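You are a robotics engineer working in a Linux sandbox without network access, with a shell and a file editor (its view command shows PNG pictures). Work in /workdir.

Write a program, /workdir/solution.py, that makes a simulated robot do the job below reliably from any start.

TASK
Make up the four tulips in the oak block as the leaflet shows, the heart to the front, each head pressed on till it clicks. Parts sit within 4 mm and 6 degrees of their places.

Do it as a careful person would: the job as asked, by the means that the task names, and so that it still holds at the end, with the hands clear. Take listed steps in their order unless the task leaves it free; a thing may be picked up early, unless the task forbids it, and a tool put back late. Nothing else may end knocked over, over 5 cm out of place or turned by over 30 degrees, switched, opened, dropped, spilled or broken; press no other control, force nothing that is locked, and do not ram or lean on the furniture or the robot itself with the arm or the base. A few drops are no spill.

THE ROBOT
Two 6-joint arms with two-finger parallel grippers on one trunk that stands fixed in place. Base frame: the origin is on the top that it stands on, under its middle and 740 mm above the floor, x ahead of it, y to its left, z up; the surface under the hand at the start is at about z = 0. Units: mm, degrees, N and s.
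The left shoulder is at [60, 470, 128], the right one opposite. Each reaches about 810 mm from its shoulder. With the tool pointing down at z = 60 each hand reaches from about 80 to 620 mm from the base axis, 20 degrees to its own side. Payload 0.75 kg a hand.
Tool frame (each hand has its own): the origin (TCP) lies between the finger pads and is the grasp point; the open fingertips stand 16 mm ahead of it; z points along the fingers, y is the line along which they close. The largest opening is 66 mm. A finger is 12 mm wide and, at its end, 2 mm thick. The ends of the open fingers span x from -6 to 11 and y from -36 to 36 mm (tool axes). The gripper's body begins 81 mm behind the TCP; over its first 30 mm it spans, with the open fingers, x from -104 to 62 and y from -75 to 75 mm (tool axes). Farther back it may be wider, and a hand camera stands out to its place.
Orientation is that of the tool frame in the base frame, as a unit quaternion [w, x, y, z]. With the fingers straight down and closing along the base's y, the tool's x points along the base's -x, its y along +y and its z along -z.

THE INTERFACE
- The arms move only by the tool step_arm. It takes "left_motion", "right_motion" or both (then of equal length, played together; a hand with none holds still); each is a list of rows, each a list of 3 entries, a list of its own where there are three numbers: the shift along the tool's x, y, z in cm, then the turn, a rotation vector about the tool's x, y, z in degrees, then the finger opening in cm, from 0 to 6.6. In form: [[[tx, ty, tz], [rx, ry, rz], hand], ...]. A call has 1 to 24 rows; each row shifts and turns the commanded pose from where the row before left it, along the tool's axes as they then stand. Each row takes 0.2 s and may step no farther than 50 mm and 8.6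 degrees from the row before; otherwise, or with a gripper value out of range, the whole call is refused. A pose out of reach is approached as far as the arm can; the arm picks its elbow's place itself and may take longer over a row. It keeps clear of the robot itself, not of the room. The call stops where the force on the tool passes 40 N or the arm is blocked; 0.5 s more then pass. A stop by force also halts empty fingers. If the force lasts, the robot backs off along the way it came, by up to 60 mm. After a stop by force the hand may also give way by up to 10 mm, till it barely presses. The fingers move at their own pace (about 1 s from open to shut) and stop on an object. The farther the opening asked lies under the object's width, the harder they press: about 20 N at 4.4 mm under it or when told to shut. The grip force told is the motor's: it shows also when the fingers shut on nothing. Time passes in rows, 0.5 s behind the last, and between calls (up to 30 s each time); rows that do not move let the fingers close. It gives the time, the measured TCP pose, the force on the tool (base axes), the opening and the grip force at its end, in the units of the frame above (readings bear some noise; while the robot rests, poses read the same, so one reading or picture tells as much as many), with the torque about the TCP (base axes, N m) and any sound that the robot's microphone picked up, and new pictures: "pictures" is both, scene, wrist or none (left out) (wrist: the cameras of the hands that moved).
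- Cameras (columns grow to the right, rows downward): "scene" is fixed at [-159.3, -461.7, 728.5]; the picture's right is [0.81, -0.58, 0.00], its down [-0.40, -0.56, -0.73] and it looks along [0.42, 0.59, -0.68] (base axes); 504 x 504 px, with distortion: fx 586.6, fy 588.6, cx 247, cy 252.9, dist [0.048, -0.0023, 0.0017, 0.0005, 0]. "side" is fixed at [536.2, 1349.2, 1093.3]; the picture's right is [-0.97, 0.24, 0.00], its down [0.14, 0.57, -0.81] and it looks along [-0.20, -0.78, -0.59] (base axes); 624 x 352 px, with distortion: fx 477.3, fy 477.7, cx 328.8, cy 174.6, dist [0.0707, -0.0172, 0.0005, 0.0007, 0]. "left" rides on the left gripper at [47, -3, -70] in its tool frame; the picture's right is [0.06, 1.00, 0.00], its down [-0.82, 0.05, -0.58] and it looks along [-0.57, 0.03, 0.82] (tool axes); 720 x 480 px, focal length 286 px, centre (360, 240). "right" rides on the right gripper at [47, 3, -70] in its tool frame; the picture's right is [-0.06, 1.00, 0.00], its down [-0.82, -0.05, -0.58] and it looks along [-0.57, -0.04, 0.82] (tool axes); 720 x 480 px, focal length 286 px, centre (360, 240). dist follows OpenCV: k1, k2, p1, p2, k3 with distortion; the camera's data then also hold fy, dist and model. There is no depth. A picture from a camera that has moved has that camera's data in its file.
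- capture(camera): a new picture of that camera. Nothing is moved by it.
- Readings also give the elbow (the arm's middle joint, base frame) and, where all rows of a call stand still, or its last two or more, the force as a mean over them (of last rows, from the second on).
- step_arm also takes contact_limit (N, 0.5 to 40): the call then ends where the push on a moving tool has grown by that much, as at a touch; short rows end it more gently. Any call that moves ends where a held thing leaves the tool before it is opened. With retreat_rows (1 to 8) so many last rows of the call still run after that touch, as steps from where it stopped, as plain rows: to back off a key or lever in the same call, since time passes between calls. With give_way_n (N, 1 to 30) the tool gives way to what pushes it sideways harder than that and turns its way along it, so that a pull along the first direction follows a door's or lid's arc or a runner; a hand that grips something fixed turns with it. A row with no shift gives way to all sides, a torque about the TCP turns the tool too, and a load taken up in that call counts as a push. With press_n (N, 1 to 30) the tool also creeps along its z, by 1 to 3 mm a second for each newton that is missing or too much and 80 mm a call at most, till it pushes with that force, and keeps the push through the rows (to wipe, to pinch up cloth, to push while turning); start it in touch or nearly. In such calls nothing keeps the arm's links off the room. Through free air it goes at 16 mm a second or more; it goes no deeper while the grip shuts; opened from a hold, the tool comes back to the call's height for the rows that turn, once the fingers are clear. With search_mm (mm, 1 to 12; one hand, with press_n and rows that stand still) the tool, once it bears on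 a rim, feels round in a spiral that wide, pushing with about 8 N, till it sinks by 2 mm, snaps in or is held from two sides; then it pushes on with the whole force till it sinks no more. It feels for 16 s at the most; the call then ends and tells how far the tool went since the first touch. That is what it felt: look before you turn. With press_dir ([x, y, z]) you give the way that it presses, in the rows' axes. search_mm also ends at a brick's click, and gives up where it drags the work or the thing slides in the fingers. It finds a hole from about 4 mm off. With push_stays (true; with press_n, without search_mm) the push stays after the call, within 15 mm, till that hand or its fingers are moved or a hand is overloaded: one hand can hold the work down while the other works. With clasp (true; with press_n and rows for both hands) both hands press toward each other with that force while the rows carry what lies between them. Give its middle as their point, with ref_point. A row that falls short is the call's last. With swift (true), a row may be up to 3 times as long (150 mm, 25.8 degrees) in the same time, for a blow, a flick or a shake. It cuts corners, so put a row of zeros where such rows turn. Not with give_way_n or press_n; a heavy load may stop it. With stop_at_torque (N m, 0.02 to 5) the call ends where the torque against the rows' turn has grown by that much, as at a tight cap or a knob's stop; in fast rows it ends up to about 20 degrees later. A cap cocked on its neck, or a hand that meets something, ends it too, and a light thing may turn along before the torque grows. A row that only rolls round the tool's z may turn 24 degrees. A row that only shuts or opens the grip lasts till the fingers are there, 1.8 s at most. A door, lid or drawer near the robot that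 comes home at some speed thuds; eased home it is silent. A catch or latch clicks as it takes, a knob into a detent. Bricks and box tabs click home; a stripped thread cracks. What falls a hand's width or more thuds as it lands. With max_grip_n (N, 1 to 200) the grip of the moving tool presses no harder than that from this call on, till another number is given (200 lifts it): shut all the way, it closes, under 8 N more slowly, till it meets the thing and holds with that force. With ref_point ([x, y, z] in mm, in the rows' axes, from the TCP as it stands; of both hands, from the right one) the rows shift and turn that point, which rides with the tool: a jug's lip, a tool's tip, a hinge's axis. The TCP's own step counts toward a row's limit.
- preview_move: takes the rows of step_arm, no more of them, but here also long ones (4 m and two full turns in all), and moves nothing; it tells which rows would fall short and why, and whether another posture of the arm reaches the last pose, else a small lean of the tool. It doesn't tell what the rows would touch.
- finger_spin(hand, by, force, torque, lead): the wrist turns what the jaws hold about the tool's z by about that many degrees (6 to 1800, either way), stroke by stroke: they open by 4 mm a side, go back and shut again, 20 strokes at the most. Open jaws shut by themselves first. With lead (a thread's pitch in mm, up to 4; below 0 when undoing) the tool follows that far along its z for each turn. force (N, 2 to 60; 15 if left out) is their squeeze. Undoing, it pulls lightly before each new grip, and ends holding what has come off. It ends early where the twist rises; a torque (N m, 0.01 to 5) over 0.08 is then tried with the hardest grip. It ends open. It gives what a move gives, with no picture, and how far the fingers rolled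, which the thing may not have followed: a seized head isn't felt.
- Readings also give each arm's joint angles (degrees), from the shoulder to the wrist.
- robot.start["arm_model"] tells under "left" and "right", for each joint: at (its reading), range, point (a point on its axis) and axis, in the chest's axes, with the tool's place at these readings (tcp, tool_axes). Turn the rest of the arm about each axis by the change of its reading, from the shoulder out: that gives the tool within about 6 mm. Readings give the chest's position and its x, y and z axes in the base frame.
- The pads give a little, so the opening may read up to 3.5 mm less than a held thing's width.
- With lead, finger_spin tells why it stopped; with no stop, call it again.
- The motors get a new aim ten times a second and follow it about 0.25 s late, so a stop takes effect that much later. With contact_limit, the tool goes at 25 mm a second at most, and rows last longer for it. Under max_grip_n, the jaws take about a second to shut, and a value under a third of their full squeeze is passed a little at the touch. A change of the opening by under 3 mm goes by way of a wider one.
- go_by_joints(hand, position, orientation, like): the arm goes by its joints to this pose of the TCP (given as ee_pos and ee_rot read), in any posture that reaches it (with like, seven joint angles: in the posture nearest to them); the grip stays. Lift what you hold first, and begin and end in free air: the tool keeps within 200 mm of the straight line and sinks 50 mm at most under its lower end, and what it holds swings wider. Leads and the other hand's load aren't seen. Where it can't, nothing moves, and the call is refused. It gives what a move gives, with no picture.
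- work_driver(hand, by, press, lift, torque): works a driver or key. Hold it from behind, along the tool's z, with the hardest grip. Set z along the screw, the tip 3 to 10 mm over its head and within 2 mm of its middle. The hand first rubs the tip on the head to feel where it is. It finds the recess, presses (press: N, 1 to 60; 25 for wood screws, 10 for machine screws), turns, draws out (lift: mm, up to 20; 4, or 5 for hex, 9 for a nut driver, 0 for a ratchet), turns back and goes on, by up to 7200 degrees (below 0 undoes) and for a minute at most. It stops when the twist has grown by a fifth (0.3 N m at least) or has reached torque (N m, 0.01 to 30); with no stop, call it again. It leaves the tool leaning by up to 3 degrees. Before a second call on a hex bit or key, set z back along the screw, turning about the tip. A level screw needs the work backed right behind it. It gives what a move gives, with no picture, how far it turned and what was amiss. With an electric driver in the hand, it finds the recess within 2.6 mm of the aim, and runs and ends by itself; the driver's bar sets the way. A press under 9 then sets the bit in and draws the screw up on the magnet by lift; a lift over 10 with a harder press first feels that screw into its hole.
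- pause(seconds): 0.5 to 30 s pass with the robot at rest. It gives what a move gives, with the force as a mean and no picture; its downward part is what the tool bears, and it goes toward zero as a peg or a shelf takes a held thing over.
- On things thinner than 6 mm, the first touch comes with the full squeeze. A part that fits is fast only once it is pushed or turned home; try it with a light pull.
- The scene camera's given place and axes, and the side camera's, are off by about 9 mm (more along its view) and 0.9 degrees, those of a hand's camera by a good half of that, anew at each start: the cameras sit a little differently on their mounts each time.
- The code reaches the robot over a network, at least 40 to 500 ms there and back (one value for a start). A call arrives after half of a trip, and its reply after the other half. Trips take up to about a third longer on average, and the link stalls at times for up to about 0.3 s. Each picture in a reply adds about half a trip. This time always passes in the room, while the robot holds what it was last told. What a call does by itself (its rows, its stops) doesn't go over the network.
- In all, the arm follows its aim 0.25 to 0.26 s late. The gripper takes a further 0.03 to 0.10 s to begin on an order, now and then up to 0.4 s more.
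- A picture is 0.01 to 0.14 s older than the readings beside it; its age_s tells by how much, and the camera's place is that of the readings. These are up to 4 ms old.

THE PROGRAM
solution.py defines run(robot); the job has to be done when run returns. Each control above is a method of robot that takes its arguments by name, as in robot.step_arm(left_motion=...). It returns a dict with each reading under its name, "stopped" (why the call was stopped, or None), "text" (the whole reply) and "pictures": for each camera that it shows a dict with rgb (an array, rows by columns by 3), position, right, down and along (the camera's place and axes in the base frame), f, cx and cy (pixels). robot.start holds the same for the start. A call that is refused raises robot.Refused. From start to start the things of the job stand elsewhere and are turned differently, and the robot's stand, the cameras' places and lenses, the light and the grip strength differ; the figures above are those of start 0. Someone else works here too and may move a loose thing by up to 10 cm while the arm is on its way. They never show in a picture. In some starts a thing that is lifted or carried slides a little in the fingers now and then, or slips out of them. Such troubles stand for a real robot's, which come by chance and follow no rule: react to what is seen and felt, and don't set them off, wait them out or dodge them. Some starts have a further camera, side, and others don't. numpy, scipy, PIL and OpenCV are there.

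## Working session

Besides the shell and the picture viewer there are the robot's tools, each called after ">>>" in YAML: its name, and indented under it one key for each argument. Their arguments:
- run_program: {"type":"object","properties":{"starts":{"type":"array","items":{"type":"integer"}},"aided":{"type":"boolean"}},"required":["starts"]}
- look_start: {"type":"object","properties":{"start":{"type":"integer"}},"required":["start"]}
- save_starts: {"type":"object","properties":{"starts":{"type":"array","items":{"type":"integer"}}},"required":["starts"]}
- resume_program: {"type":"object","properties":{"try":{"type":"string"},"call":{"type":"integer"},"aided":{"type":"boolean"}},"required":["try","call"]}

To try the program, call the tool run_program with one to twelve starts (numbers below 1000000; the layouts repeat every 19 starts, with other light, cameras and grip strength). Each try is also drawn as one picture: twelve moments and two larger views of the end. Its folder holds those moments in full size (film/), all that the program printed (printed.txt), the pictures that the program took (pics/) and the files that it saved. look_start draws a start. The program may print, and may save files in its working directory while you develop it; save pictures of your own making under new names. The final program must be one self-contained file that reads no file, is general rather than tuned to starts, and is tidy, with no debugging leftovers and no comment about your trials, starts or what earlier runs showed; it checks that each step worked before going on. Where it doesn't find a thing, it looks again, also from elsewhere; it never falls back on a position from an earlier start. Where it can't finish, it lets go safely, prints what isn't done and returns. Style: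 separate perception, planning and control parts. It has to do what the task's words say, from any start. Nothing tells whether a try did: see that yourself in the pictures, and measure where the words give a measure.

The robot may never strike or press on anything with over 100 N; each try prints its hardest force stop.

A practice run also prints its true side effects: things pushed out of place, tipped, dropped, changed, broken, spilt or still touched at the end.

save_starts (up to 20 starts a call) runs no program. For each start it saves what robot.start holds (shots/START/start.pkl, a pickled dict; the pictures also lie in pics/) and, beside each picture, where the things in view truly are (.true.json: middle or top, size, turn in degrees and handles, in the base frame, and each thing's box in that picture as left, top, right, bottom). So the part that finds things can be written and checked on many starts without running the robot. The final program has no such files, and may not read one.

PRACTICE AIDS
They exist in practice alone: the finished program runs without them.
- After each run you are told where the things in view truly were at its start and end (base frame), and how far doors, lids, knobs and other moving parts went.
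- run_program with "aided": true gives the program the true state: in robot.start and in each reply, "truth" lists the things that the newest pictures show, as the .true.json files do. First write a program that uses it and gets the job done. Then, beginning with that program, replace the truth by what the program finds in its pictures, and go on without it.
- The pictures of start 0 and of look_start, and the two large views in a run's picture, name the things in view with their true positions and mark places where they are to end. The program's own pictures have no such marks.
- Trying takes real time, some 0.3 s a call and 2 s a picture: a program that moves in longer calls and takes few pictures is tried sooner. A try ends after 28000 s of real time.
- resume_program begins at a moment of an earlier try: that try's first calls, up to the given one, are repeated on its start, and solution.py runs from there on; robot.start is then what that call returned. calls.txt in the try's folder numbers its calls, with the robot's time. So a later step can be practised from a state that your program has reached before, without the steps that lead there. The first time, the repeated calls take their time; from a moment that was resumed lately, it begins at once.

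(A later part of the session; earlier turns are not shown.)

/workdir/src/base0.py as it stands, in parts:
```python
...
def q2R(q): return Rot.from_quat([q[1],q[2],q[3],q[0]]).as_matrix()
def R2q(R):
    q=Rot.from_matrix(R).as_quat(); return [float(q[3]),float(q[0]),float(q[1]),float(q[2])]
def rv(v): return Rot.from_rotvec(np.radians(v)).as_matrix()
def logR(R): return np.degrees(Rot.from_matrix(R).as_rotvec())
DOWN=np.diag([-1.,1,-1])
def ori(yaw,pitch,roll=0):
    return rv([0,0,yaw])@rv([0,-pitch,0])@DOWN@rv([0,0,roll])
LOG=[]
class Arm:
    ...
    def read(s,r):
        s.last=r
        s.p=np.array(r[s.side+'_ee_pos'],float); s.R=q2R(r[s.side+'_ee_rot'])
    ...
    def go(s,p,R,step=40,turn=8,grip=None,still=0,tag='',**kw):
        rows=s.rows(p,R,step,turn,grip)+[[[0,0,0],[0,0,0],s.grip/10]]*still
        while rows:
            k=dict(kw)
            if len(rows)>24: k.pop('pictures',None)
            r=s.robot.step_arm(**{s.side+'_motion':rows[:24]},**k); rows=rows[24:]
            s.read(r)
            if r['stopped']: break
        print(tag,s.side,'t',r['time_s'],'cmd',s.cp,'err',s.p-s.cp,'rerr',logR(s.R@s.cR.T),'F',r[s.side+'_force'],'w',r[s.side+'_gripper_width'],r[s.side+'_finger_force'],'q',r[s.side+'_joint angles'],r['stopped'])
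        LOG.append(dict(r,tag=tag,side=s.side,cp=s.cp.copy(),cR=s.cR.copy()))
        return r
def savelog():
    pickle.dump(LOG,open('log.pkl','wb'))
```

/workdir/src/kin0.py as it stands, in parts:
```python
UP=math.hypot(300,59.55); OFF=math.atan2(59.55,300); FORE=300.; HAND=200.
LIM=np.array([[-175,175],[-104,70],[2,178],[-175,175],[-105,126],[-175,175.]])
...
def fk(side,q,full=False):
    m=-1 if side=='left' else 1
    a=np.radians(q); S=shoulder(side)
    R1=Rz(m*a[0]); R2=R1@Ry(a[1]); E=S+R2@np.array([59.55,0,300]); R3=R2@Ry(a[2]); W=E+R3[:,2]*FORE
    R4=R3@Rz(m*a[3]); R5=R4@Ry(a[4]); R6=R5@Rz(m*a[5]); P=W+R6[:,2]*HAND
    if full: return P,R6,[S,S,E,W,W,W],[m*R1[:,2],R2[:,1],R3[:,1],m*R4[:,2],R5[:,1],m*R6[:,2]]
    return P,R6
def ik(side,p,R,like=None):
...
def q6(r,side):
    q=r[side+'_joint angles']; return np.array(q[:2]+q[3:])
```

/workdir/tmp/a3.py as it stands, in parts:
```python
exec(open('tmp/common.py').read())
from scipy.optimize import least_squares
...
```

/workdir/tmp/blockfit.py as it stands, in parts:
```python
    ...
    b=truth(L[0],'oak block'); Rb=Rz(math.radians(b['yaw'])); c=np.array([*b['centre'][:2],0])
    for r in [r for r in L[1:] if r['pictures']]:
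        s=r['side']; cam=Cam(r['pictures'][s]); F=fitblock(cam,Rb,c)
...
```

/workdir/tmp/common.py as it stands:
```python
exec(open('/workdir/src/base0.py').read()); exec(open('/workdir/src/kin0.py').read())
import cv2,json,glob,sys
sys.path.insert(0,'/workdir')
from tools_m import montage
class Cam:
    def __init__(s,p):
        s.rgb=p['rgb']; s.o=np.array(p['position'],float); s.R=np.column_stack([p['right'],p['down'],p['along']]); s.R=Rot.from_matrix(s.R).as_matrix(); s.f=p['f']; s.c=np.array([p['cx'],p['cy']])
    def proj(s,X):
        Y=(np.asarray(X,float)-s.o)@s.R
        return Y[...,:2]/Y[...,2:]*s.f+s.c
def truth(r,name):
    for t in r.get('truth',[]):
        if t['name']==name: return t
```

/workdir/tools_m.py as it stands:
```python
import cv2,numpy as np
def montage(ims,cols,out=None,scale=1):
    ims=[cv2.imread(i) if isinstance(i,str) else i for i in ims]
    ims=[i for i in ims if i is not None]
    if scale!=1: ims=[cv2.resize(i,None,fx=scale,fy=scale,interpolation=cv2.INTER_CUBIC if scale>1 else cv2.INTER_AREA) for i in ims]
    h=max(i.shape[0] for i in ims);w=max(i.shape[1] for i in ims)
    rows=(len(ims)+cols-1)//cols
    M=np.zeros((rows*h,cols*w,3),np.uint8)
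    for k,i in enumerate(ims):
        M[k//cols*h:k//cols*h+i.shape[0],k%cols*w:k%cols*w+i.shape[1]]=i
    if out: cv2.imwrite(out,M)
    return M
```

View /workdir/tmp/a.png

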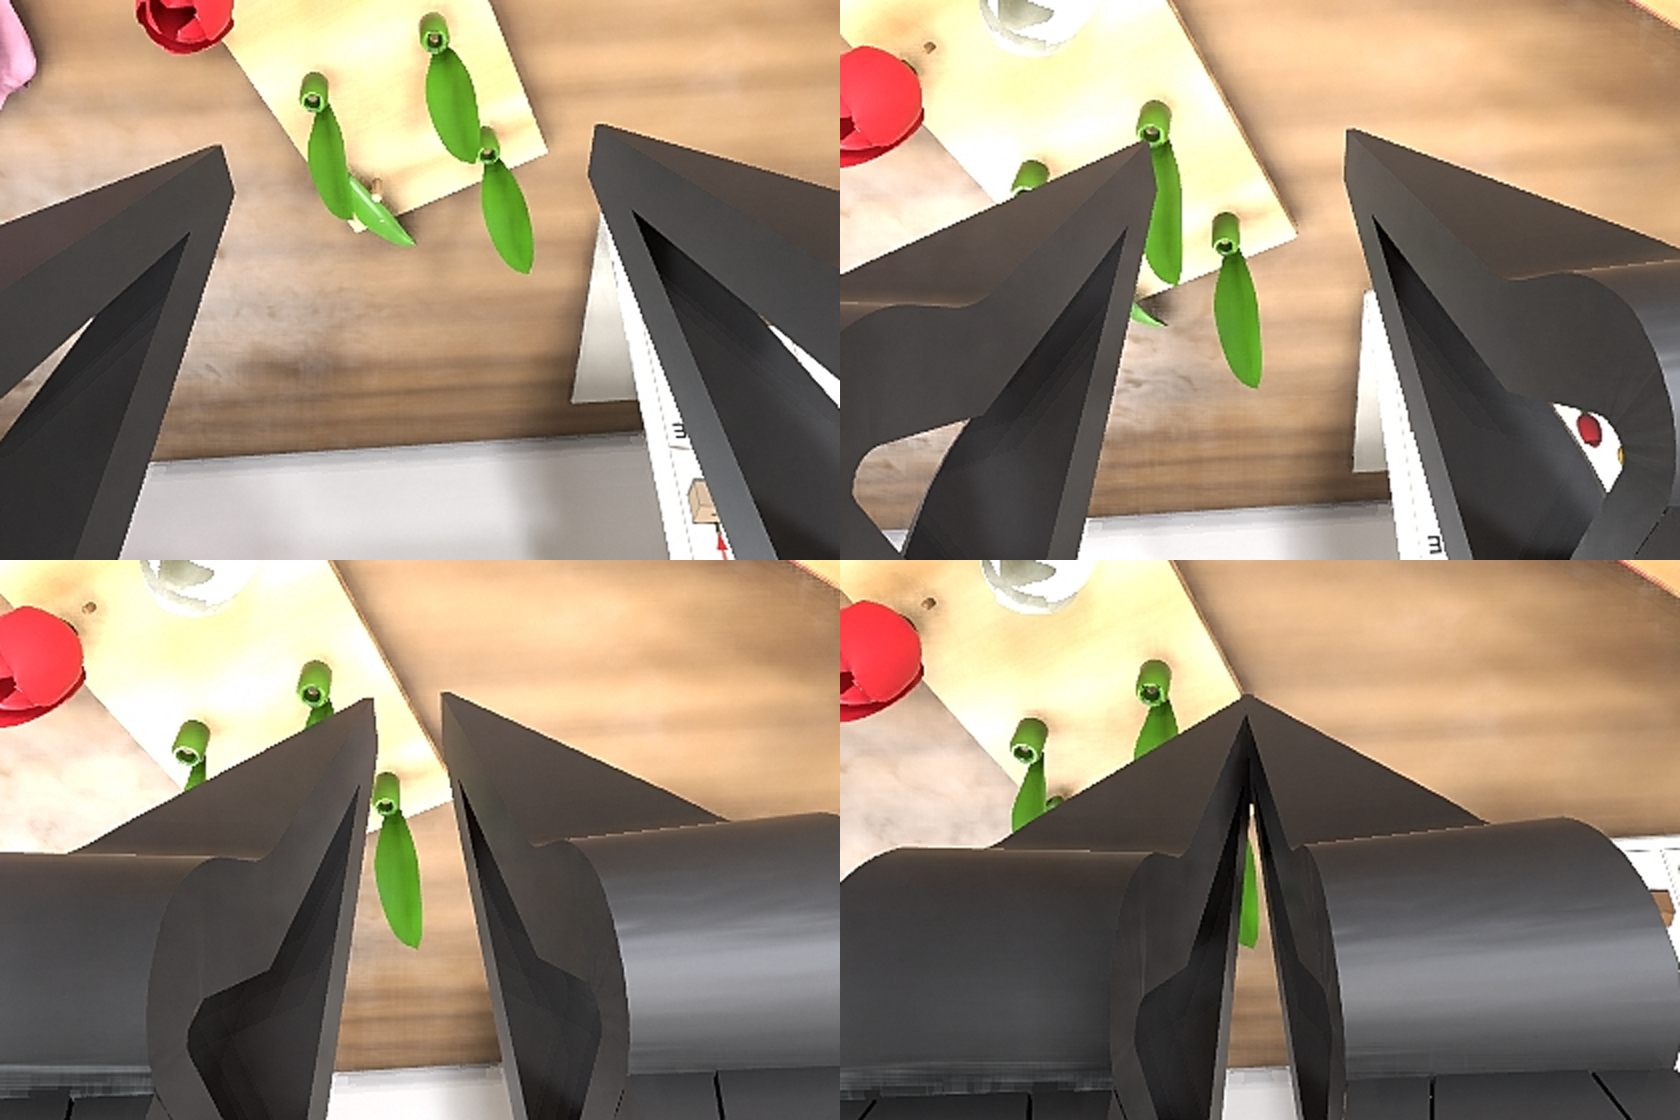

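```bash
cd /workdir; cat > tmp/fing.py <<'E'
exec(open('tmp/common.py').read())
from scipy.optimize import least_squares
from scipy.ndimage import map_coordinates
def mount(r,side,p):
    c=Cam(p); R=q2R(r[side+'_ee_rot']); return R.T@(c.o-r[side+'_ee_pos']),R.T@c.R,c
V=[];M={'left':[],'right':[]}
for st in range(19):
    r=pickle.load(open(f'shots/{st}/start.pkl','rb'))
    for side in('left','right'):
        o,R,c=mount(r,side,r['pictures'][side]); M[side].append(np.r_[o,logR(R),c.f])
        V.append([(st,side),c,r[side+'_gripper_width']])
for s in M: print(s,np.mean(M[s],0),np.std(M[s],0))
NOM={s:(np.mean(M[s],0)[:3],rv(np.mean(M[s],0)[3:6])) for s in M}
L=pickle.load(open('runs/004_start0/log.pkl','rb'))
for r in L:
    if 'right' in r.get('pictures',{}) and r.get('right_gripper_width',66)<60: V.append([(0,'right'),Cam(r['pictures']['right']),r['right_gripper_width']]); print(r['right_gripper_width'])
keys=sorted({v[0] for v in V})
def proj(X,side,m,c):
    o,R=NOM[side]; Y=(X-o-m[3:])@(R@rv(m[:3])); return Y[...,:2]/Y[...,2:]*c.f+c.c
def ray(px,side='right'):
    o,R=NOM[side]; return o,R@np.array([(px[0]-360)/285.5,(px[1]-240)/285.5,1])
def tri(a,wa,b,wb):
    oa,da=ray(a); ob,db=ray(b); oa=oa+[0,wa/2,0]; ob=ob+[0,wb/2,0]
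    t=np.linalg.lstsq(np.c_[da,-db],ob-oa,rcond=None)[0]; return oa+t[0]*da
print(tri((260,193),66,(336,189.5),12),tri((267,215),66,(338.5,211),12),tri((241,240),66,(329.5,234),12))
def line_pts(g,w):
    # g: 3 lines x 2 points x 3 ; finger at +y
    out=[];d=[]
    for k,n in enumerate((14,5,20)):
        t=np.linspace(0,1,n)[:,None]; P=g[k,0]+t*(g[k,1]-g[k,0])+[0,w/2,0]
        for s in(1,-1): out.append(P*[1,s,1]); d.append(np.tile((g[k,1]-g[k,0])*[1,s,1]/np.linalg.norm(g[k,1]-g[k,0]),(n,1)))
    return np.vstack(out),np.vstack(d)
def onplane(px,y):
    o,d=ray(px); P=o+d*(y-o[1])/d[1]; return np.array([P[0],-P[1]-33,P[2]])
g=np.array([[onplane((254,195),-35),onplane((165,225.5),-47)],[onplane((262,198),-33),onplane((266,211),-33)],[onplane((264.5,222),-33.2),onplane((222,360),-36)]]); print(g)
ms={k:np.zeros(6) for k in keys}
def edges(c,p,n,rng):
    lf=np.log(cv2.GaussianBlur(c.rgb.astype(np.float32),(0,0),0.8)+15)
    s=np.arange(-rng-1,rng+1.1,.5); S=p[:,None]+s[None,:,None]*n[:,None]
    v=np.stack([map_coordinates(np.exp(lf[...,ch]),[S[...,1],S[...,0]],order=1,mode='nearest') for ch in range(3)],-1)
    g=np.linalg.norm(v[:,2:]-v[:,:-2],axis=-1); k=g[:,1:-1].argmax(1)+1; i=np.arange(len(k))
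    g0,g1,g2=g[i,k-1],g[i,k],g[i,k+1]
    off=s[k+1]+.5*np.clip(.5*(g0-g2)/(g0-2*g1+g2-1e-9),-1,1)
    return p+off[:,None]*n,g1>6
def obs(v,m,rng):
    P,D=line_pts(g,v[2]); p=proj(P,v[0][1],m,v[1]); t=proj(P+D,v[0][1],m,v[1])-p; t/=np.linalg.norm(t,axis=1)[:,None]; n=t[:,::-1]*[1,-1]
    q,ok=edges(v[1],p,n,rng); return q,n,ok
def res1(v,m,g,o):
    P,D=line_pts(g,v[2]); return ((proj(P,v[0][1],m,v[1])-o[0])*o[1]).sum(1)*o[2]/.4
SG=np.array([.35]*3+[3.]*3)
for it,rng in enumerate((22,14,8,5,3,3)):
    if it<3:
        for v in V:
            k=v[0]
            if v[2]<60: continue
            o=obs(v,ms[k],rng); ms[k]=least_squares(lambda m:np.r_[res1(v,m,g,o)/3,m/SG],ms[k],loss='soft_l1' if it<2 else 'cauchy').x
        continue
    O=[obs(v,ms[v[0]],rng if v[2]>60 else rng*2) for v in V]; g0=g.copy()
    def res(x):
        gg=x[:18].reshape(3,2,3); mm=dict(zip(keys,x[18:].reshape(-1,6)))
        return np.r_[np.concatenate([res1(v,mm[v[0]],gg,o) for v,o in zip(V,O)]),(x[18:].reshape(-1,6)/SG).ravel(),(gg-g0).ravel()/3]
    s=least_squares(res,np.r_[g.ravel(),np.concatenate([ms[k] for k in keys])],loss='soft_l1',max_nfev=8)
    g=s.x[:18].reshape(3,2,3); ms=dict(zip(keys,s.x[18:].reshape(-1,6)))
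    print(it,[round(float(np.median(np.abs(res1(v,ms[v[0]],g,o)))*.4),2) for v,o in zip(V,O)])
print(g); A=np.array(list(ms.values())); print(A.mean(0),A.std(0)); 
for k in keys:
    if k[0] in(0,2,6,12,13): print(k,ms[k])
E
python3 tmp/fing.py; python3 tmp/a3.py | grep -A1 '+flex ' | cut -c1-150
```

```text
left [ 47.33  -2.73 -70.38 -28.09 -26.46  83.63 285.5 ] [0.52 0.68 0.17 0.05 0.09 0.07 0.  ]
right [ 47.4    2.88 -69.44 -26.88 -28.56  90.22 285.5 ] [0.69 0.85 0.15 0.06 0.1  0.05 0.  ]
0.1
0.1
12.0
35.0
[ 5.08 -2.13 22.73] [-4.47 -2.28 23.73] [-0.13 -3.12  1.31]
[[[  7.06   2.    17.12]
  [ 13.04  14.   -10.27]]

 [[  5.36   0.    18.04]
  [  0.18   0.    18.29]]

 [[ -2.23   0.2   14.87]
  [-16.83   3.   -27.8 ]]]
3 [0.16, 0.23, 0.91, 0.14, 0.17, 0.31, 0.16, 0.16, 0.17, 0.13, 0.66, 0.28, 0.45, 0.14, 0.37, 0.15, 0.17, 0.15, 0.41, 0.2, 0.12, 0.24, 0.35, 0.2, 0.14, 0.13, 0.61, 0.44, 0.37, 0.33, 0.68, 0.21, 0.13, 0.14, 0.17, 0.31, 0.5, 0.17, 1.38, 1.36, 0.96, 0.52]
4 [0.12, 0.27, 0.88, 0.1, 0.14, 0.14, 0.12, 0.09, 0.19, 0.14, 0.18, 0.15, 0.25, 0.13, 0.23, 0.11, 0.14, 0.1, 0.19, 0.13, 0.1, 0.16, 0.13, 0.15, 0.08, 0.16, 0.21, 0.17, 0.23, 0.36, 0.38, 0.15, 0.07, 0.11, 0.1, 0.13, 0.13, 0.14, 0.73, 0.81, 1.14, 0.44]
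5 [0.11, 0.35, 0.32, 0.1, 0.15, 0.11, 0.1, 0.09, 0.09, 0.11, 0.09, 0.15, 0.29, 0.14, 0.15, 0.11, 0.15, 0.09, 0.16, 0.16, 0.1, 0.16, 0.15, 0.17, 0.13, 0.15, 0.16, 0.16, 0.21, 0.13, 0.14, 0.12, 0.06, 0.1, 0.1, 0.14, 0.11, 0.08, 0.56, 0.7, 1.3, 0.48]
[[[  8.2    0.71  15.36]
  [ 14.52  11.79 -13.45]]

 [[  4.59  -0.    17.05]
  [ -0.87  -0.16  16.7 ]]

 [[ -2.36  -0.16  15.87]
  [-15.37   2.9  -25.74]]]
[-0.03  0.39 -0.36 -1.67 -1.    1.49] [0.59 1.69 1.53 3.19 3.87 9.53]
(0, 'left') [-0.64 -0.31 -0.3  -0.97 -2.91 11.33]
(0, 'right') [-0.05  1.02  0.03  2.8   0.31 -6.96]
(2, 'left') [ 0.14  4.4  -3.35 -3.71 -6.8   1.45]
(2, 'right') [ 0.24  1.16 -1.54 -1.73 -1.91  3.45]
(6, 'left') [  1.07   0.5   -2.96   0.46  -2.06 -12.07]
(6, 'right') [-0.   -0.    0.35  2.42 -2.35 -0.4 ]
(12, 'left') [ 0.13  0.43 -0.03 -1.73 -0.82  3.57]
(12, 'right') [ 0.17 -0.41  0.61  3.46  0.43  1.56]
(13, 'left') [ 0.04  1.29 -1.35 -5.73 -3.02 15.35]
(13, 'right') [-0.14  0.89 -1.04 -4.82 -2.41  2.3 ]
(2, 'right') +flex 14 cost 27.4 med [0.09 0.15 0.12 0.65 0.7  0.45]
    off [ 0.48  0.69 -0.24 -1.83  1.15 -0.89] cam [ 0.45  0.41 -0.04  1.13  3.6  -4.63] flex [ 0.   -0.04 -0.06  0.01 -0.03 -0.29] sg [-0. -0. -0.] bl
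--
(2, 'left') +flex 12 cost 70.9 med [0.17 0.31 0.14 0.97 0.61 1.24]
    off [ 0.79  0.7  -0.51 -2.65  1.13  1.37] cam [ 0.07  0.12 -0.06 -2.93  1.91  6.03] flex [-0.   -0.07  0.11  0.2   0.08  0.14] sg [ 0. -0.  0.] bl
--
(6, 'right') +flex 15 cost 86.8 med [0.16 0.08 0.04 0.72 0.68 0.94]
    off [ 1.17 -0.19  0.18 -0.97 -2.07 -2.07] cam [-0.64 -0.24 -0.04  3.63 -3.5  -0.46] flex [-0.    0.01 -0.08  0.52  0.39  0.1 ] sg [-0. -0.  0.] bl
--
(6, 'left') +flex 21 cost 85.9 med [0.33 0.22 0.09 1.14 1.04 0.73]
    off [-0.3   0.64  0.47 -0.85  1.53  3.74] cam [ 0.1  -0.26 -0.16 -3.78  4.98  8.05] flex [-0.   -0.06 -0.24 -0.32  0.02 -0.19] sg [ 0.  0. -0.] bl
--
(12, 'right') +flex 20 cost 42.3 med [0.09 0.17 0.08 0.61 0.35 0.8 ]
    off [-1.19 -0.33  0.14  2.76  0.75 -0.06] cam [-0.12  0.06  0.01  3.92 -0.24  2.42] flex [-0.   -0.01 -0.04  0.28  0.07 -0.19] sg [ 0.  0. -0.] bl
--
(12, 'left') +flex 19 cost 34.6 med [0.13 0.2  0.07 0.65 0.68 0.74]
    off [ 0.04  0.17  0.07 -1.29  1.45  2.29] cam [-0.24  0.12 -0.05 -1.11 -0.43  3.35] flex [ 0.   -0.02 -0.13  0.37  0.31 -0.39] sg [-0. -0. -0.] bl
--
(13, 'right') +flex 23 cost 96.2 med [0.11 0.11 0.07 0.7  0.65 0.45]
    off [-0.31 -0.27  0.75  1.35 -0.32 -1.12] cam [ 0.05 -0.56 -0.04 -0.3   2.62 -6.7 ] flex [ 0.    0.01 -0.12 -0.21  0.01  0.08] sg [0. 0. 0.] bl [ 
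--
(13, 'left') +flex 4 cost 12.9 med [0.24 0.11 0.13 0.25 1.23 0.27]
    off [ 1.02  0.81 -0.42 -2.77 -0.03 -0.53] cam [-0.04  0.08  0.02 -1.99  0.33  3.55] flex [ 0.   -0.04 -0.03  0.02  0.11  0.  ] sg [0. 0. 0.] bl [-
```

```bash
cd /workdir; cat > tmp/a5.py <<'E'
exec(open('tmp/common.py').read())
for st in range(19):
    r=pickle.load(open(f'shots/{st}/start.pkl','rb'))
    if st==0: print(r['arm_model']['left']); print([k for k in r])
    o=[]
    for s in('left','right'):
        P,R=fk(s,q6(r,s)); o+=[P-r[s+'_ee_pos'],np.array(r[s+'_ee_pos'])]
    print(st,r['chest position'],*o,list(r['pictures']))
E
python3 tmp/a5.py
```

```text
{'at': [52.33, 22.09, 0.0, 51.26, 0.06, 107.4, 52.23], 'range': [[-175.0, 175.0], [-104.0, 70.0], [0.0, 0.0], [2.0, 178.0], [-175.0, 175.0], [-105.0, 126.0], [-175.0, 175.0]], 'point': [[60.0, 470.0, -48.0], [60.0, 470.0, 0.0], [60.0, 470.0, 0.0], [162.7, 337.0, 255.6], [279.8, 185.3, 312.9], [338.3, 109.5, 341.6], [337.4, 110.5, 236.8]], 'axis': [[0.0, 0.0, -1.0], [0.7916, 0.6111, 0.0], [0.0, 0.0, 0.0], [0.7916, 0.6111, 0.0], [-0.5855, 0.7584, -0.2865], [0.7917, 0.6109, -0.0009], [0.0087, -0.0098, 0.9999]], 'slides': [False, False, False, False, False, False, False], 'tcp': [336.6, 111.5, 141.9], 'tool_axes': [[-1.0, 0.0012, 0.0079], [0.0012, 1.0, 0.0098], [-0.0079, 0.0098, -0.9999]]}
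['stopped', 'text', 'time_s', 'left_ee_pos', 'left_ee_rot', 'left_force', 'left_wrist_torque', 'left_gripper_width', 'left_finger_force', 'left_joint angles', 'left_elbow', 'right_ee_pos', 'right_ee_rot', 'right_force', 'right_wrist_torque', 'right_gripper_width', 'right_finger_force', 'right_joint angles', 'right_elbow', 'chest position', 'chest axes', 'pictures', 'arm_model']
0 [-0.2, 0.1, 127.6] [ 0.   -0.03 -0.62] [336.6 111.6 270. ] [ 0.15 -0.06 -0.8 ] [ 312.  -167.3  229.2] ['scene', 'right', 'left', 'side']
1 [-0.0, -0.1, 128.1] [-0.14  0.15  0.07] [285.8  52.5 268. ] [-0.17  0.05 -0.35] [ 334.  -251.9  229.3] ['scene', 'right', 'left', 'side']
2 [0.1, 0.0, 128.1] [ 0.21 -0.11  0.08] [340.5  97.6 247.8] [-0.14 -0.1  -0.22] [ 298.9 -190.8  260.3] ['scene', 'right', 'left', 'side']
3 [0.1, -0.1, 127.9] [ 0.1   0.27 -0.6 ] [326.7 136.7 227.9] [-0.5   0.12 -0.47] [ 312.7 -165.8  228.2] ['scene', 'right', 'left', 'side']
4 [-0.1, 0.2, 128.1] [ 0.06  0.05 -0.02] [334.7 117.  227.7] [-0.12 -0.23 -0.29] [ 323.6 -144.4  228.2] ['scene', 'right', 'left', 'side']
5 [-0.2, 0.1, 128.1] [ 0.31 -0.01 -0.18] [339.4  99.6 226.5] [-0.15  0.23 -0.41] [ 348.  -232.1  228. ] ['scene', 'right', 'left', 'side']
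6 [0.2, -0.0, 128.0] [ 0.34 -0.02  0.01] [351.9  44.8 226.1] [-0.19 -0.13  0.2 ] [ 306.9 -176.9  292. ] ['scene', 'right', 'left', 'side']
7 [0.2, -0.2, 128.0] [-0.06 -0.08 -0.33] [310.6 171.5 265.2] [ 0.31 -0.08  0.13] [346.  -74.4 226.6] ['scene', 'right', 'left', 'side']
8 [0.1, -0.0, 128.0] [ 0.05 -0.01 -0.6 ] [290.1  10.4 226.1] [-0.47 -0.13 -0.39] [ 307.1 -332.6  316. ] ['scene', 'right', 'left', 'side']
9 [-0.0, -0.0, 128.0] [ 0.48  0.02 -0.38] [326.3 139.9 256.3] [ 0.29 -0.05 -0.08] [ 361.6 -208.9  227.1] ['scene', 'right', 'left', 'side']
10 [-0.2, -0.1, 128.2] [-0.03  0.18 -0.34] [349.2 230.6 227.4] [-0.07 -0.01 -0.41] [343.1 -88.9 226.4] ['scene', 'right', 'left', 'side']
11 [0.0, 0.0, 127.9] [ 0.05  0.24 -0.52] [321.8 148.7 278.1] [-0.34 -0.35  0.24] [277.7 -83.9 282.5] ['scene', 'right', 'left', 'side']
12 [0.2, -0.2, 128.0] [0.24 0.36 0.15] [289.6  16.6 225. ] [-0.36 -0.24 -0.23] [ 290.8 -301.5  345. ] ['scene', 'right', 'left', 'side']
13 [-0.2, 0.0, 128.1] [-0.04  0.11  0.14] [352.9  35.7 226.6] [-0.24  0.01  0.18] [ 388.5 -348.3  271.1] ['scene', 'right', 'left', 'side']
14 [-0.1, 0.1, 127.9] [ 0.    0.04 -0.03] [330.8 128.3 258.2] [0.11 0.31 0.06] [ 364.7 -204.4  228.1] ['scene', 'right', 'left', 'side']
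15 [0.1, 0.1, 128.1] [-0.1  -0.06 -0.86] [324.1 143.5 251.2] [ 0.25 -0.38 -0.76] [ 323.4 -145.2  268.7] ['scene', 'right', 'left', 'side']
16 [0.0, 0.1, 128.1] [ 0.17 -0.13  0.2 ] [395.9 469.3 204.6] [ 0.24 -0.05 -0.38] [ 298.9 -293.4  344.1] ['scene', 'right', 'left', 'side']
17 [-0.0, -0.1, 128.1] [-0.03  0.35 -0.21] [307.6 176.7 264.6] [-0.1   0.32 -0.07] [ 332.2 -123.3  228.5] ['scene', 'right', 'left', 'side']
18 [-0.0, -0.0, 128.1] [ 0.17 -0.04 -0.28] [346.2 235.2 257. ] [-0.27  0.17 -0.64] [347.1 -71.  227.1] ['scene', 'right', 'left', 'side']
```

```bash
cd /workdir; df -h . | tail -1; sed -i 's/HAND=200\./HAND=199.7/; s/128\.1\]/128.0]/' src/kin0.py; cat > src/e5.py <<'E'
class J:
    def __init__(s,robot,side):
        s.robot=robot; s.side=side; s.read(robot.start); s.aim=s.q.copy(); s.grip=66.
    def read(s,r):
        s.last=r; s.q=ik(s.side,r[s.side+'_ee_pos'],q2R(r[s.side+'_ee_rot']),q6(r,s.side))
    def gbj(s,p,R,tag=''):
        r=s.robot.go_by_joints(hand=s.side,position=list(map(float,p)),orientation=R2q(R)); s.read(r); s.aim=ik(s.side,p,R,s.q); s.log(r,tag); return r
    def log(s,r,tag): LOG.append(dict(r,tag=tag,side=s.side,aim=s.aim.copy(),q=s.q.copy()))
    def go(s,aims,grip=None,tag='',**kw):
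        rows=[]
        if grip is not None: s.grip=grip
        for a in aims:
            p0,R0=fk(s.side,s.aim); p1,R1=fk(s.side,a)
            n=int(max(np.linalg.norm(p1-p0)/35,np.linalg.norm(logR(R0.T@R1))/6.5,np.abs(a-s.aim).max()/8))+1
            for k in range(1,n+1):
                p1,R1=fk(s.side,s.aim+(a-s.aim)*k/n)
                rows.append([list(map(float,R0.T@(p1-p0)/10)),list(map(float,logR(R0.T@R1))),s.grip/10]); p0,R0=p1,R1
            s.aim=np.array(a)
        while rows:
            r=s.robot.step_arm(**{s.side+'_motion':rows[:24]},**kw); rows=rows[24:]; s.read(r)
        s.log(r,tag)
        if r['stopped']: print(tag,r['stopped'])
        return r
def jac(side,q):
    P,R,pts,ax=fk(side,q,True)
    return np.array([np.r_[np.cross(a,(P-p)/1000),a] for p,a in zip(pts,ax)]).T
def run(robot):
    rng=np.random.default_rng(0)
    L=J(robot,'left'); Rr=J(robot,'right')
    r=L.gbj([300,300,270],DOWN,'gbj'); print(r['text'])
    Rr.gbj([300,-300,270],DOWN,'gbj')
    for A,p,R in((L,[300,100,200],ori(-30,55)),(Rr,[300,-20,200],ori(35,55))):
        q0=ik(A.side,p,R); home=A.aim.copy()
        A.go([q0],tag='big',grip=0)
        bias=np.array([0,-.3,.1,0,0,0]); W=np.array([.25,1.2,.55,.6,.4,.4])
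        for k in range(36):
            amp=W*rng.uniform(.6,2.6,6)*rng.choice([-1,1],6)
            base=A.q+bias
            A.go([base+amp]*(1+k%2)+[base]*2,tag='pulse'); LOG[-1].update(amp=amp,n=1+k%2)
        for sg in (1,-1,-1,1):
            for k in range(12): A.go([A.aim+W*.2*sg],tag='ramp')
        for k in range(3):
            r=robot.pause(seconds=4); A.read(r); A.log(r,'pause')
        A.go([home],tag='big')
    b=[t for t in robot.start['truth'] if t['name']=='oak block'][0]['centre']
    for A,R in((L,ori(-30,55)),(L,ori(-40,0)),(Rr,ori(35,45))):
        home=A.aim.copy()
        A.go([ik(A.side,[b[0],b[1],150],R)],tag='big')
        A.go([ik(A.side,[b[0],b[1],z],R) for z in(100,80,70,60,55,50,45)],tag='down')
        q0=A.q.copy(); K=np.array([.75,2,1.5,.17,.6,.18])
        for F in([0,0,-4],[0,0,-8],[0,0,-12],[0,0,-16],[0,0,-20],[3,0,-20],[-3,0,-20],[0,3,-20],[0,-3,-20],[0,0,-10],[0,0,0]):
            A.go([q0+jac(A.side,q0)[:3].T@F/K],tag='press'); LOG[-1].update(F=F)
        A.go([ik(A.side,[b[0],b[1],150],R),home],tag='big')
    savelog()
E
cat src/base0.py src/kin0.py src/e5.py > solution.py
```

```text
/dev/vda        252G  1.8G   80G   3% /
```

>>> run_program:
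  starts: [0]
  aided: true

```text
start 0: the program crashed; ended at 126 s after 91 calls; force stops 0; side effects: ts block is still touched; picture: runs/007_start0/film.png
truly, at the start (base frame, mm): oak block middle [258.0, 71.0, 22.0], turned 62.0 degrees; short stem middle [261.0, 261.0, 21.0], turned -111.0 degrees; tulip leaf middle [342.0, -136.0, 51.0], turned -68.0 degrees; longest stem middle [290.0, 336.0, 21.0], turned -111.0 degrees; tulip leaf middle [367.0, -198.0, 51.0], turned -68.0 degrees; long stem middle [304.0, 373.0, 21.0], turned -111.0 degrees; tulip leaf middle [404.0, -112.0, 51.0], turned -68.0 degrees; shortest stem middle [275.0, 298.0, 21.0], turned -111.0 degrees; tulip leaf middle [430.0, -183.0, 14.0], turned -60.0 degrees; pink tulip head middle [232.0, -251.0, 39.0], turned 112.0 degrees; white tulip head middle [268.0, -165.0, 39.0], turned 112.0 degrees; yellow tulip head middle [207.0, -190.0, 39.0], turned 112.0 degrees; red tulip head middle [303.0, -243.0, 39.0], turned -132.0 degrees; peg board middle [311.0, -183.0, 13.0], turned -68.0 degrees; leaflet middle [548.0, 169.0, 133.0], turned -90.0 degrees; folded pink t-shirt middle [265.0, -420.0, 30.0], turned -89.0 degrees
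truly, at the end (base frame, mm): oak block middle [258.0, 71.0, 22.0], turned 62.0 degrees; short stem middle [261.0, 261.0, 21.0], turned -111.0 degrees; tulip leaf middle [342.0, -136.0, 51.0], turned -68.0 degrees; longest stem middle [290.0, 336.0, 21.0], turned -111.0 degrees; tulip leaf middle [367.0, -198.0, 51.0], turned -68.0 degrees; long stem middle [304.0, 373.0, 21.0], turned -111.0 degrees; tulip leaf middle [404.0, -112.0, 51.0], turned -68.0 degrees; shortest stem middle [275.0, 298.0, 21.0], turned -111.0 degrees; tulip leaf middle [430.0, -183.0, 14.0], turned -60.0 degrees; pink tulip head middle [232.0, -251.0, 39.0], turned 112.0 degrees; white tulip head middle [268.0, -165.0, 39.0], turned 112.0 degrees; yellow tulip head middle [207.0, -190.0, 39.0], turned 112.0 degrees; red tulip head middle [303.0, -243.0, 39.0], turned -132.0 degrees; stem rest middle [280.0, 319.0, 12.0], turned -111.0 degrees; leaflet middle [548.0, 169.0, 133.0], turned -90.0 degrees; folded pink t-shirt middle [265.0, -420.0, 30.0], turned -89.0 degrees
time_s: 1.8
left_ee_pos: [302.7, 297.0, 262.6]
left_ee_rot: [-0.011, 0.0, 1.0, 0.007]
left_force: [7.9, -6.5, 5.3]
left_wrist_torque: [0.16, 0.25, 0.05]
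left_gripper_width: 65.8
left_finger_force: 0.1
left_joint angles: [35.4, -10.3, 0.0, 94.9, 0.1, 97.0, 35.4]
left_elbow: [63.8, 469.2, 435.1]
right_ee_pos: [312.0, -167.2, 229.3]
right_ee_rot: [-0.003, -0.001, 1.0, -0.004]
right_force: [-1.8, -2.5, -2.3]
right_wrist_torque: [0.09, -0.14, 0.0]
right_gripper_width: 66.2
right_finger_force: 0.1
right_joint angles: [50.2, 7.1, 0.0, 80.9, 0.0, 92.5, 50.1]
right_elbow: [120.3, -396.2, 419.0]
chest position: [-0.2, 0.1, 127.6]
chest axes: [[1.0, 0.0, 0.0], [0.0, 1.0, 0.0], [0.0, 0.0, 1.0]]
Traceback (most recent call last):
  File "solution.py", line 114, in run
    A.go([home],tag='big')
    ~~~~^^^^^^^^^^^^^^^^^^
  File "solution.py", line 90, in go
    r=s.robot.step_arm(**{s.side+'_motion':rows[:24]},**kw); rows=rows[24:]; s.read(r)
Refused: row 1 steps farther than a row can; nothing moved
```

View /workdir/runs/007_start0/film.png

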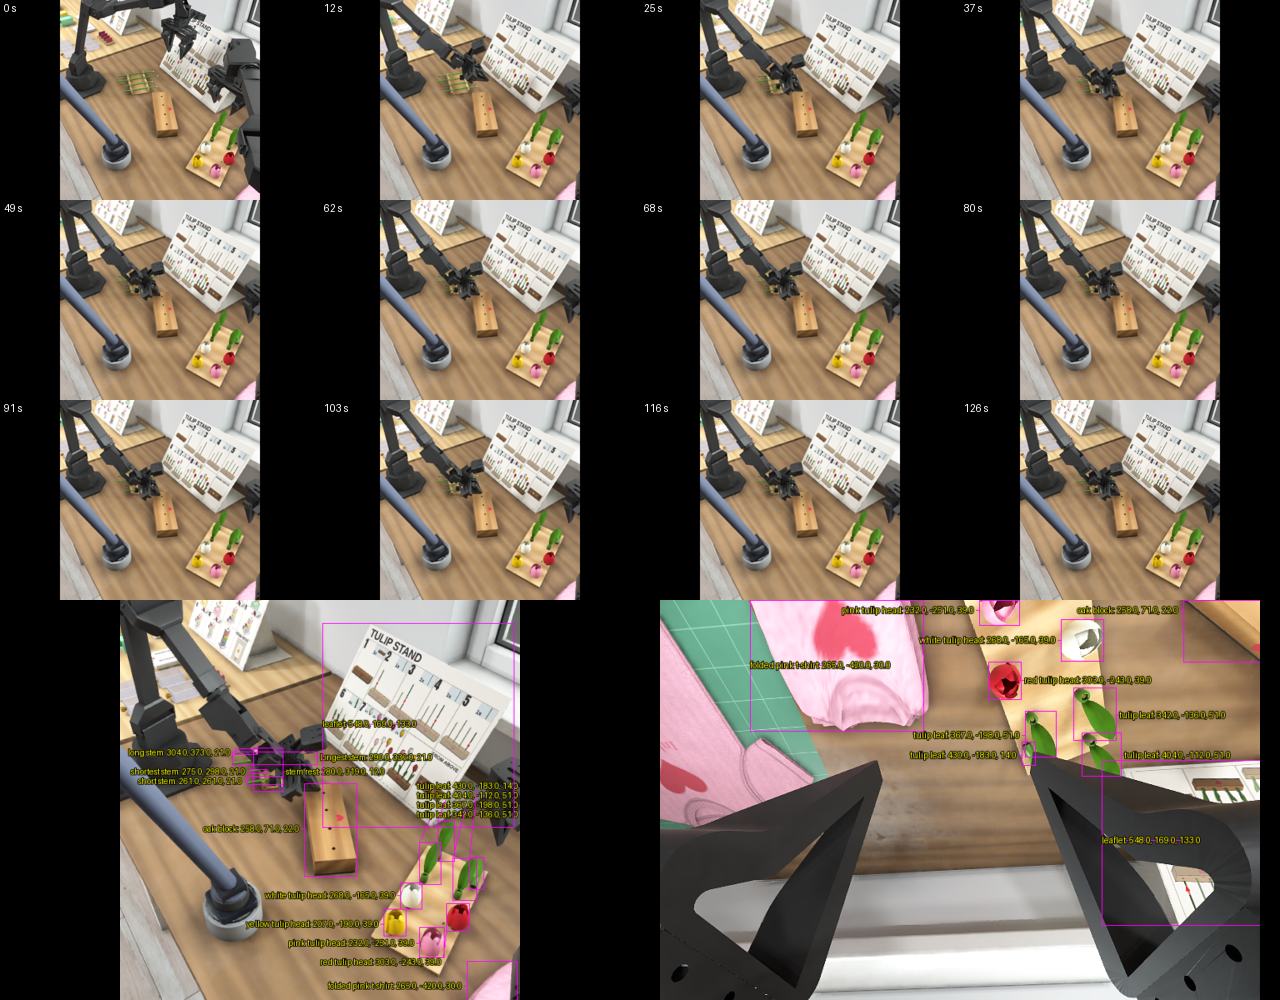

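```bash
cd /workdir; ls runs/007_start0; head -c 1200 runs/007_start0/calls.txt; tail -n 3 runs/007_start0/calls.txt; python3 - <<'E'
exec(open('tmp/common.py').read())
print(ik('left',[300,100,200],ori(-30,55)))
E
```

```text
calls.txt
film
film.png
pics
printed.txt
solution.py
1 1.8 s go_by_joints
2 3.1 s go_by_joints
3 6.0 s step_arm
4 7.4 s step_arm
5 9.0 s step_arm
6 10.5 s step_arm
7 12.3 s step_arm
8 14.2 s step_arm
9 15.8 s step_arm
10 17.2 s step_arm
11 18.8 s step_arm
12 20.2 s step_arm
13 21.9 s step_arm
14 23.3 s step_arm
15 24.9 s step_arm
16 26.4 s step_arm
17 28.0 s step_arm
18 29.4 s step_arm
19 31.0 s step_arm
20 32.4 s step_arm
21 34.0 s step_arm
22 35.5 s step_arm
23 37.1 s step_arm
24 38.5 s step_arm
25 40.1 s step_arm
26 41.6 s step_arm
27 43.2 s step_arm
28 44.6 s step_arm
29 46.3 s step_arm
30 47.7 s step_arm
31 49.3 s step_arm
32 50.7 s step_arm
33 52.3 s step_arm
34 53.7 s step_arm
35 55.3 s step_arm
36 56.8 s step_arm
37 58.4 s step_arm
38 59.8 s step_arm
39 61.4 s step_arm
40 62.4 s step_arm
41 63.5 s step_arm
42 64.5 s step_arm
43 65.5 s step_arm
44 66.6 s step_arm
45 67.6 s step_arm
46 68.6 s step_arm
47 69.6 s step_arm
48 70.6 s step_arm
49 71.6 s step_arm
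50 72.7 s step_arm
51 73.7 s step_arm
52 74.8 s step_arm
53 75.8 s step_arm
54 76.8 s step_arm
55 77.8 s step_arm
56 78.9 s step_arm
57 79.9 s step_arm
58 80.9 s step_arm
59 82.0 s step_arm
60 83.0 s step_arm
61 84.0 s step_arm
62 85.1 s step_arm
63 86.1 s step_arm
64 87.1 s88 115.9 s pause
89 120.7 s pause
90 125.5 s pause
[ 71.16  -5.85 119.   -62.15  37.57  82.94]
```

```bash
cd /workdir; python3 - <<'E'
s=open('src/e5.py').read()
s=s.replace("n=int(max(np.linalg.norm(p1-p0)/35,np.linalg.norm(logR(R0.T@R1))/6.5,np.abs(a-s.aim).max()/8))+1","n=int(max(np.linalg.norm(p1-p0)/30,np.abs(a-s.aim).sum()/14,np.linalg.norm(logR(R0.T@R1))/5))+1")
s=s.replace("def run(robot):","def run(robot):\n    try: main(robot)\n    finally: savelog()\ndef main(robot):")
s=s.replace("""    r=L.gbj([300,300,270],DOWN,'gbj'); print(r['text'])
    Rr.gbj([300,-300,270],DOWN,'gbj')
""","""    for A in(L,Rr):
        p=np.round(robot.start[A.side+'_ee_pos']); A.aim=ik(A.side,p,DOWN,A.q); A.go([A.aim],tag='null')
    L.go([ik('left',[300,300,270],DOWN)]); Rr.go([ik('right',[300,-300,270],DOWN)])
""")
s=s.replace("base=A.q+bias","base=q0")
s=s.replace("    savelog()\n","""    for p in([300,-250,230],[300,-250,300]):
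        Rr.gbj(p,DOWN,'gbj'); Rr.go([Rr.aim],tag='null'); Rr.go([Rr.aim]*3,tag='null')
""") if False else s[:s.rindex("    savelog()")]+"""    for p in([300,-250,230],[300,-250,300]):
        Rr.gbj(p,DOWN,'gbj'); Rr.go([Rr.aim],tag='null'); Rr.go([Rr.aim]*3,tag='null')
"""
open('src/e5.py','w').write(s)
E
cat src/base0.py src/kin0.py src/e5.py > solution.py
```

```text
(no output)
```

>>> run_program:
  starts: [0]
  aided: true

```text
start 0: the program ran to its end; ended at 341 s after 231 calls; force stops 2, the hardest at 48 N; side effects: none; picture: runs/008_start0/film.png
truly, at the start (base frame, mm): oak block middle [258.0, 71.0, 22.0], turned 62.0 degrees; short stem middle [261.0, 261.0, 21.0], turned -111.0 degrees; tulip leaf middle [342.0, -136.0, 51.0], turned -68.0 degrees; longest stem middle [290.0, 336.0, 21.0], turned -111.0 degrees; tulip leaf middle [367.0, -198.0, 51.0], turned -68.0 degrees; long stem middle [304.0, 373.0, 21.0], turned -111.0 degrees; tulip leaf middle [404.0, -112.0, 51.0], turned -68.0 degrees; shortest stem middle [275.0, 298.0, 21.0], turned -111.0 degrees; tulip leaf middle [430.0, -183.0, 14.0], turned -60.0 degrees; pink tulip head middle [232.0, -251.0, 39.0], turned 112.0 degrees; white tulip head middle [268.0, -165.0, 39.0], turned 112.0 degrees; yellow tulip head middle [207.0, -190.0, 39.0], turned 112.0 degrees; red tulip head middle [303.0, -243.0, 39.0], turned -132.0 degrees; peg board middle [311.0, -183.0, 13.0], turned -68.0 degrees; leaflet middle [548.0, 169.0, 133.0], turned -90.0 degrees; folded pink t-shirt middle [265.0, -420.0, 30.0], turned -89.0 degrees
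truly, at the end (base frame, mm): oak block middle [258.0, 71.0, 22.0], turned 62.0 degrees; short stem middle [261.0, 261.0, 21.0], turned -111.0 degrees; tulip leaf middle [342.0, -136.0, 51.0], turned -68.0 degrees; longest stem middle [290.0, 336.0, 21.0], turned -111.0 degrees; tulip leaf middle [367.0, -198.0, 51.0], turned -68.0 degrees; long stem middle [304.0, 373.0, 21.0], turned -111.0 degrees; tulip leaf middle [404.0, -112.0, 51.0], turned -68.0 degrees; shortest stem middle [275.0, 298.0, 21.0], turned -111.0 degrees; tulip leaf middle [430.0, -183.0, 14.0], turned -60.0 degrees; pink tulip head middle [232.0, -251.0, 39.0], turned 112.0 degrees; white tulip head middle [268.0, -165.0, 39.0], turned 112.0 degrees; yellow tulip head middle [207.0, -190.0, 39.0], turned 112.0 degrees; red tulip head middle [303.0, -243.0, 39.0], turned -132.0 degrees; peg board middle [311.0, -183.0, 13.0], turned -68.0 degrees; stem rest middle [280.0, 319.0, 12.0], turned -111.0 degrees; folded pink t-shirt middle [265.0, -420.0, 30.0], turned -89.0 degrees
press stopped in row 1 (left hand): the force on the tool passed its limit at 48 N (the readings are from after the stop); the commanded pose is now the measured one
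press stopped in row 1 (right hand): the force on the tool passed its limit at 41 N (the readings are from after the stop); the commanded pose is now the measured one
```

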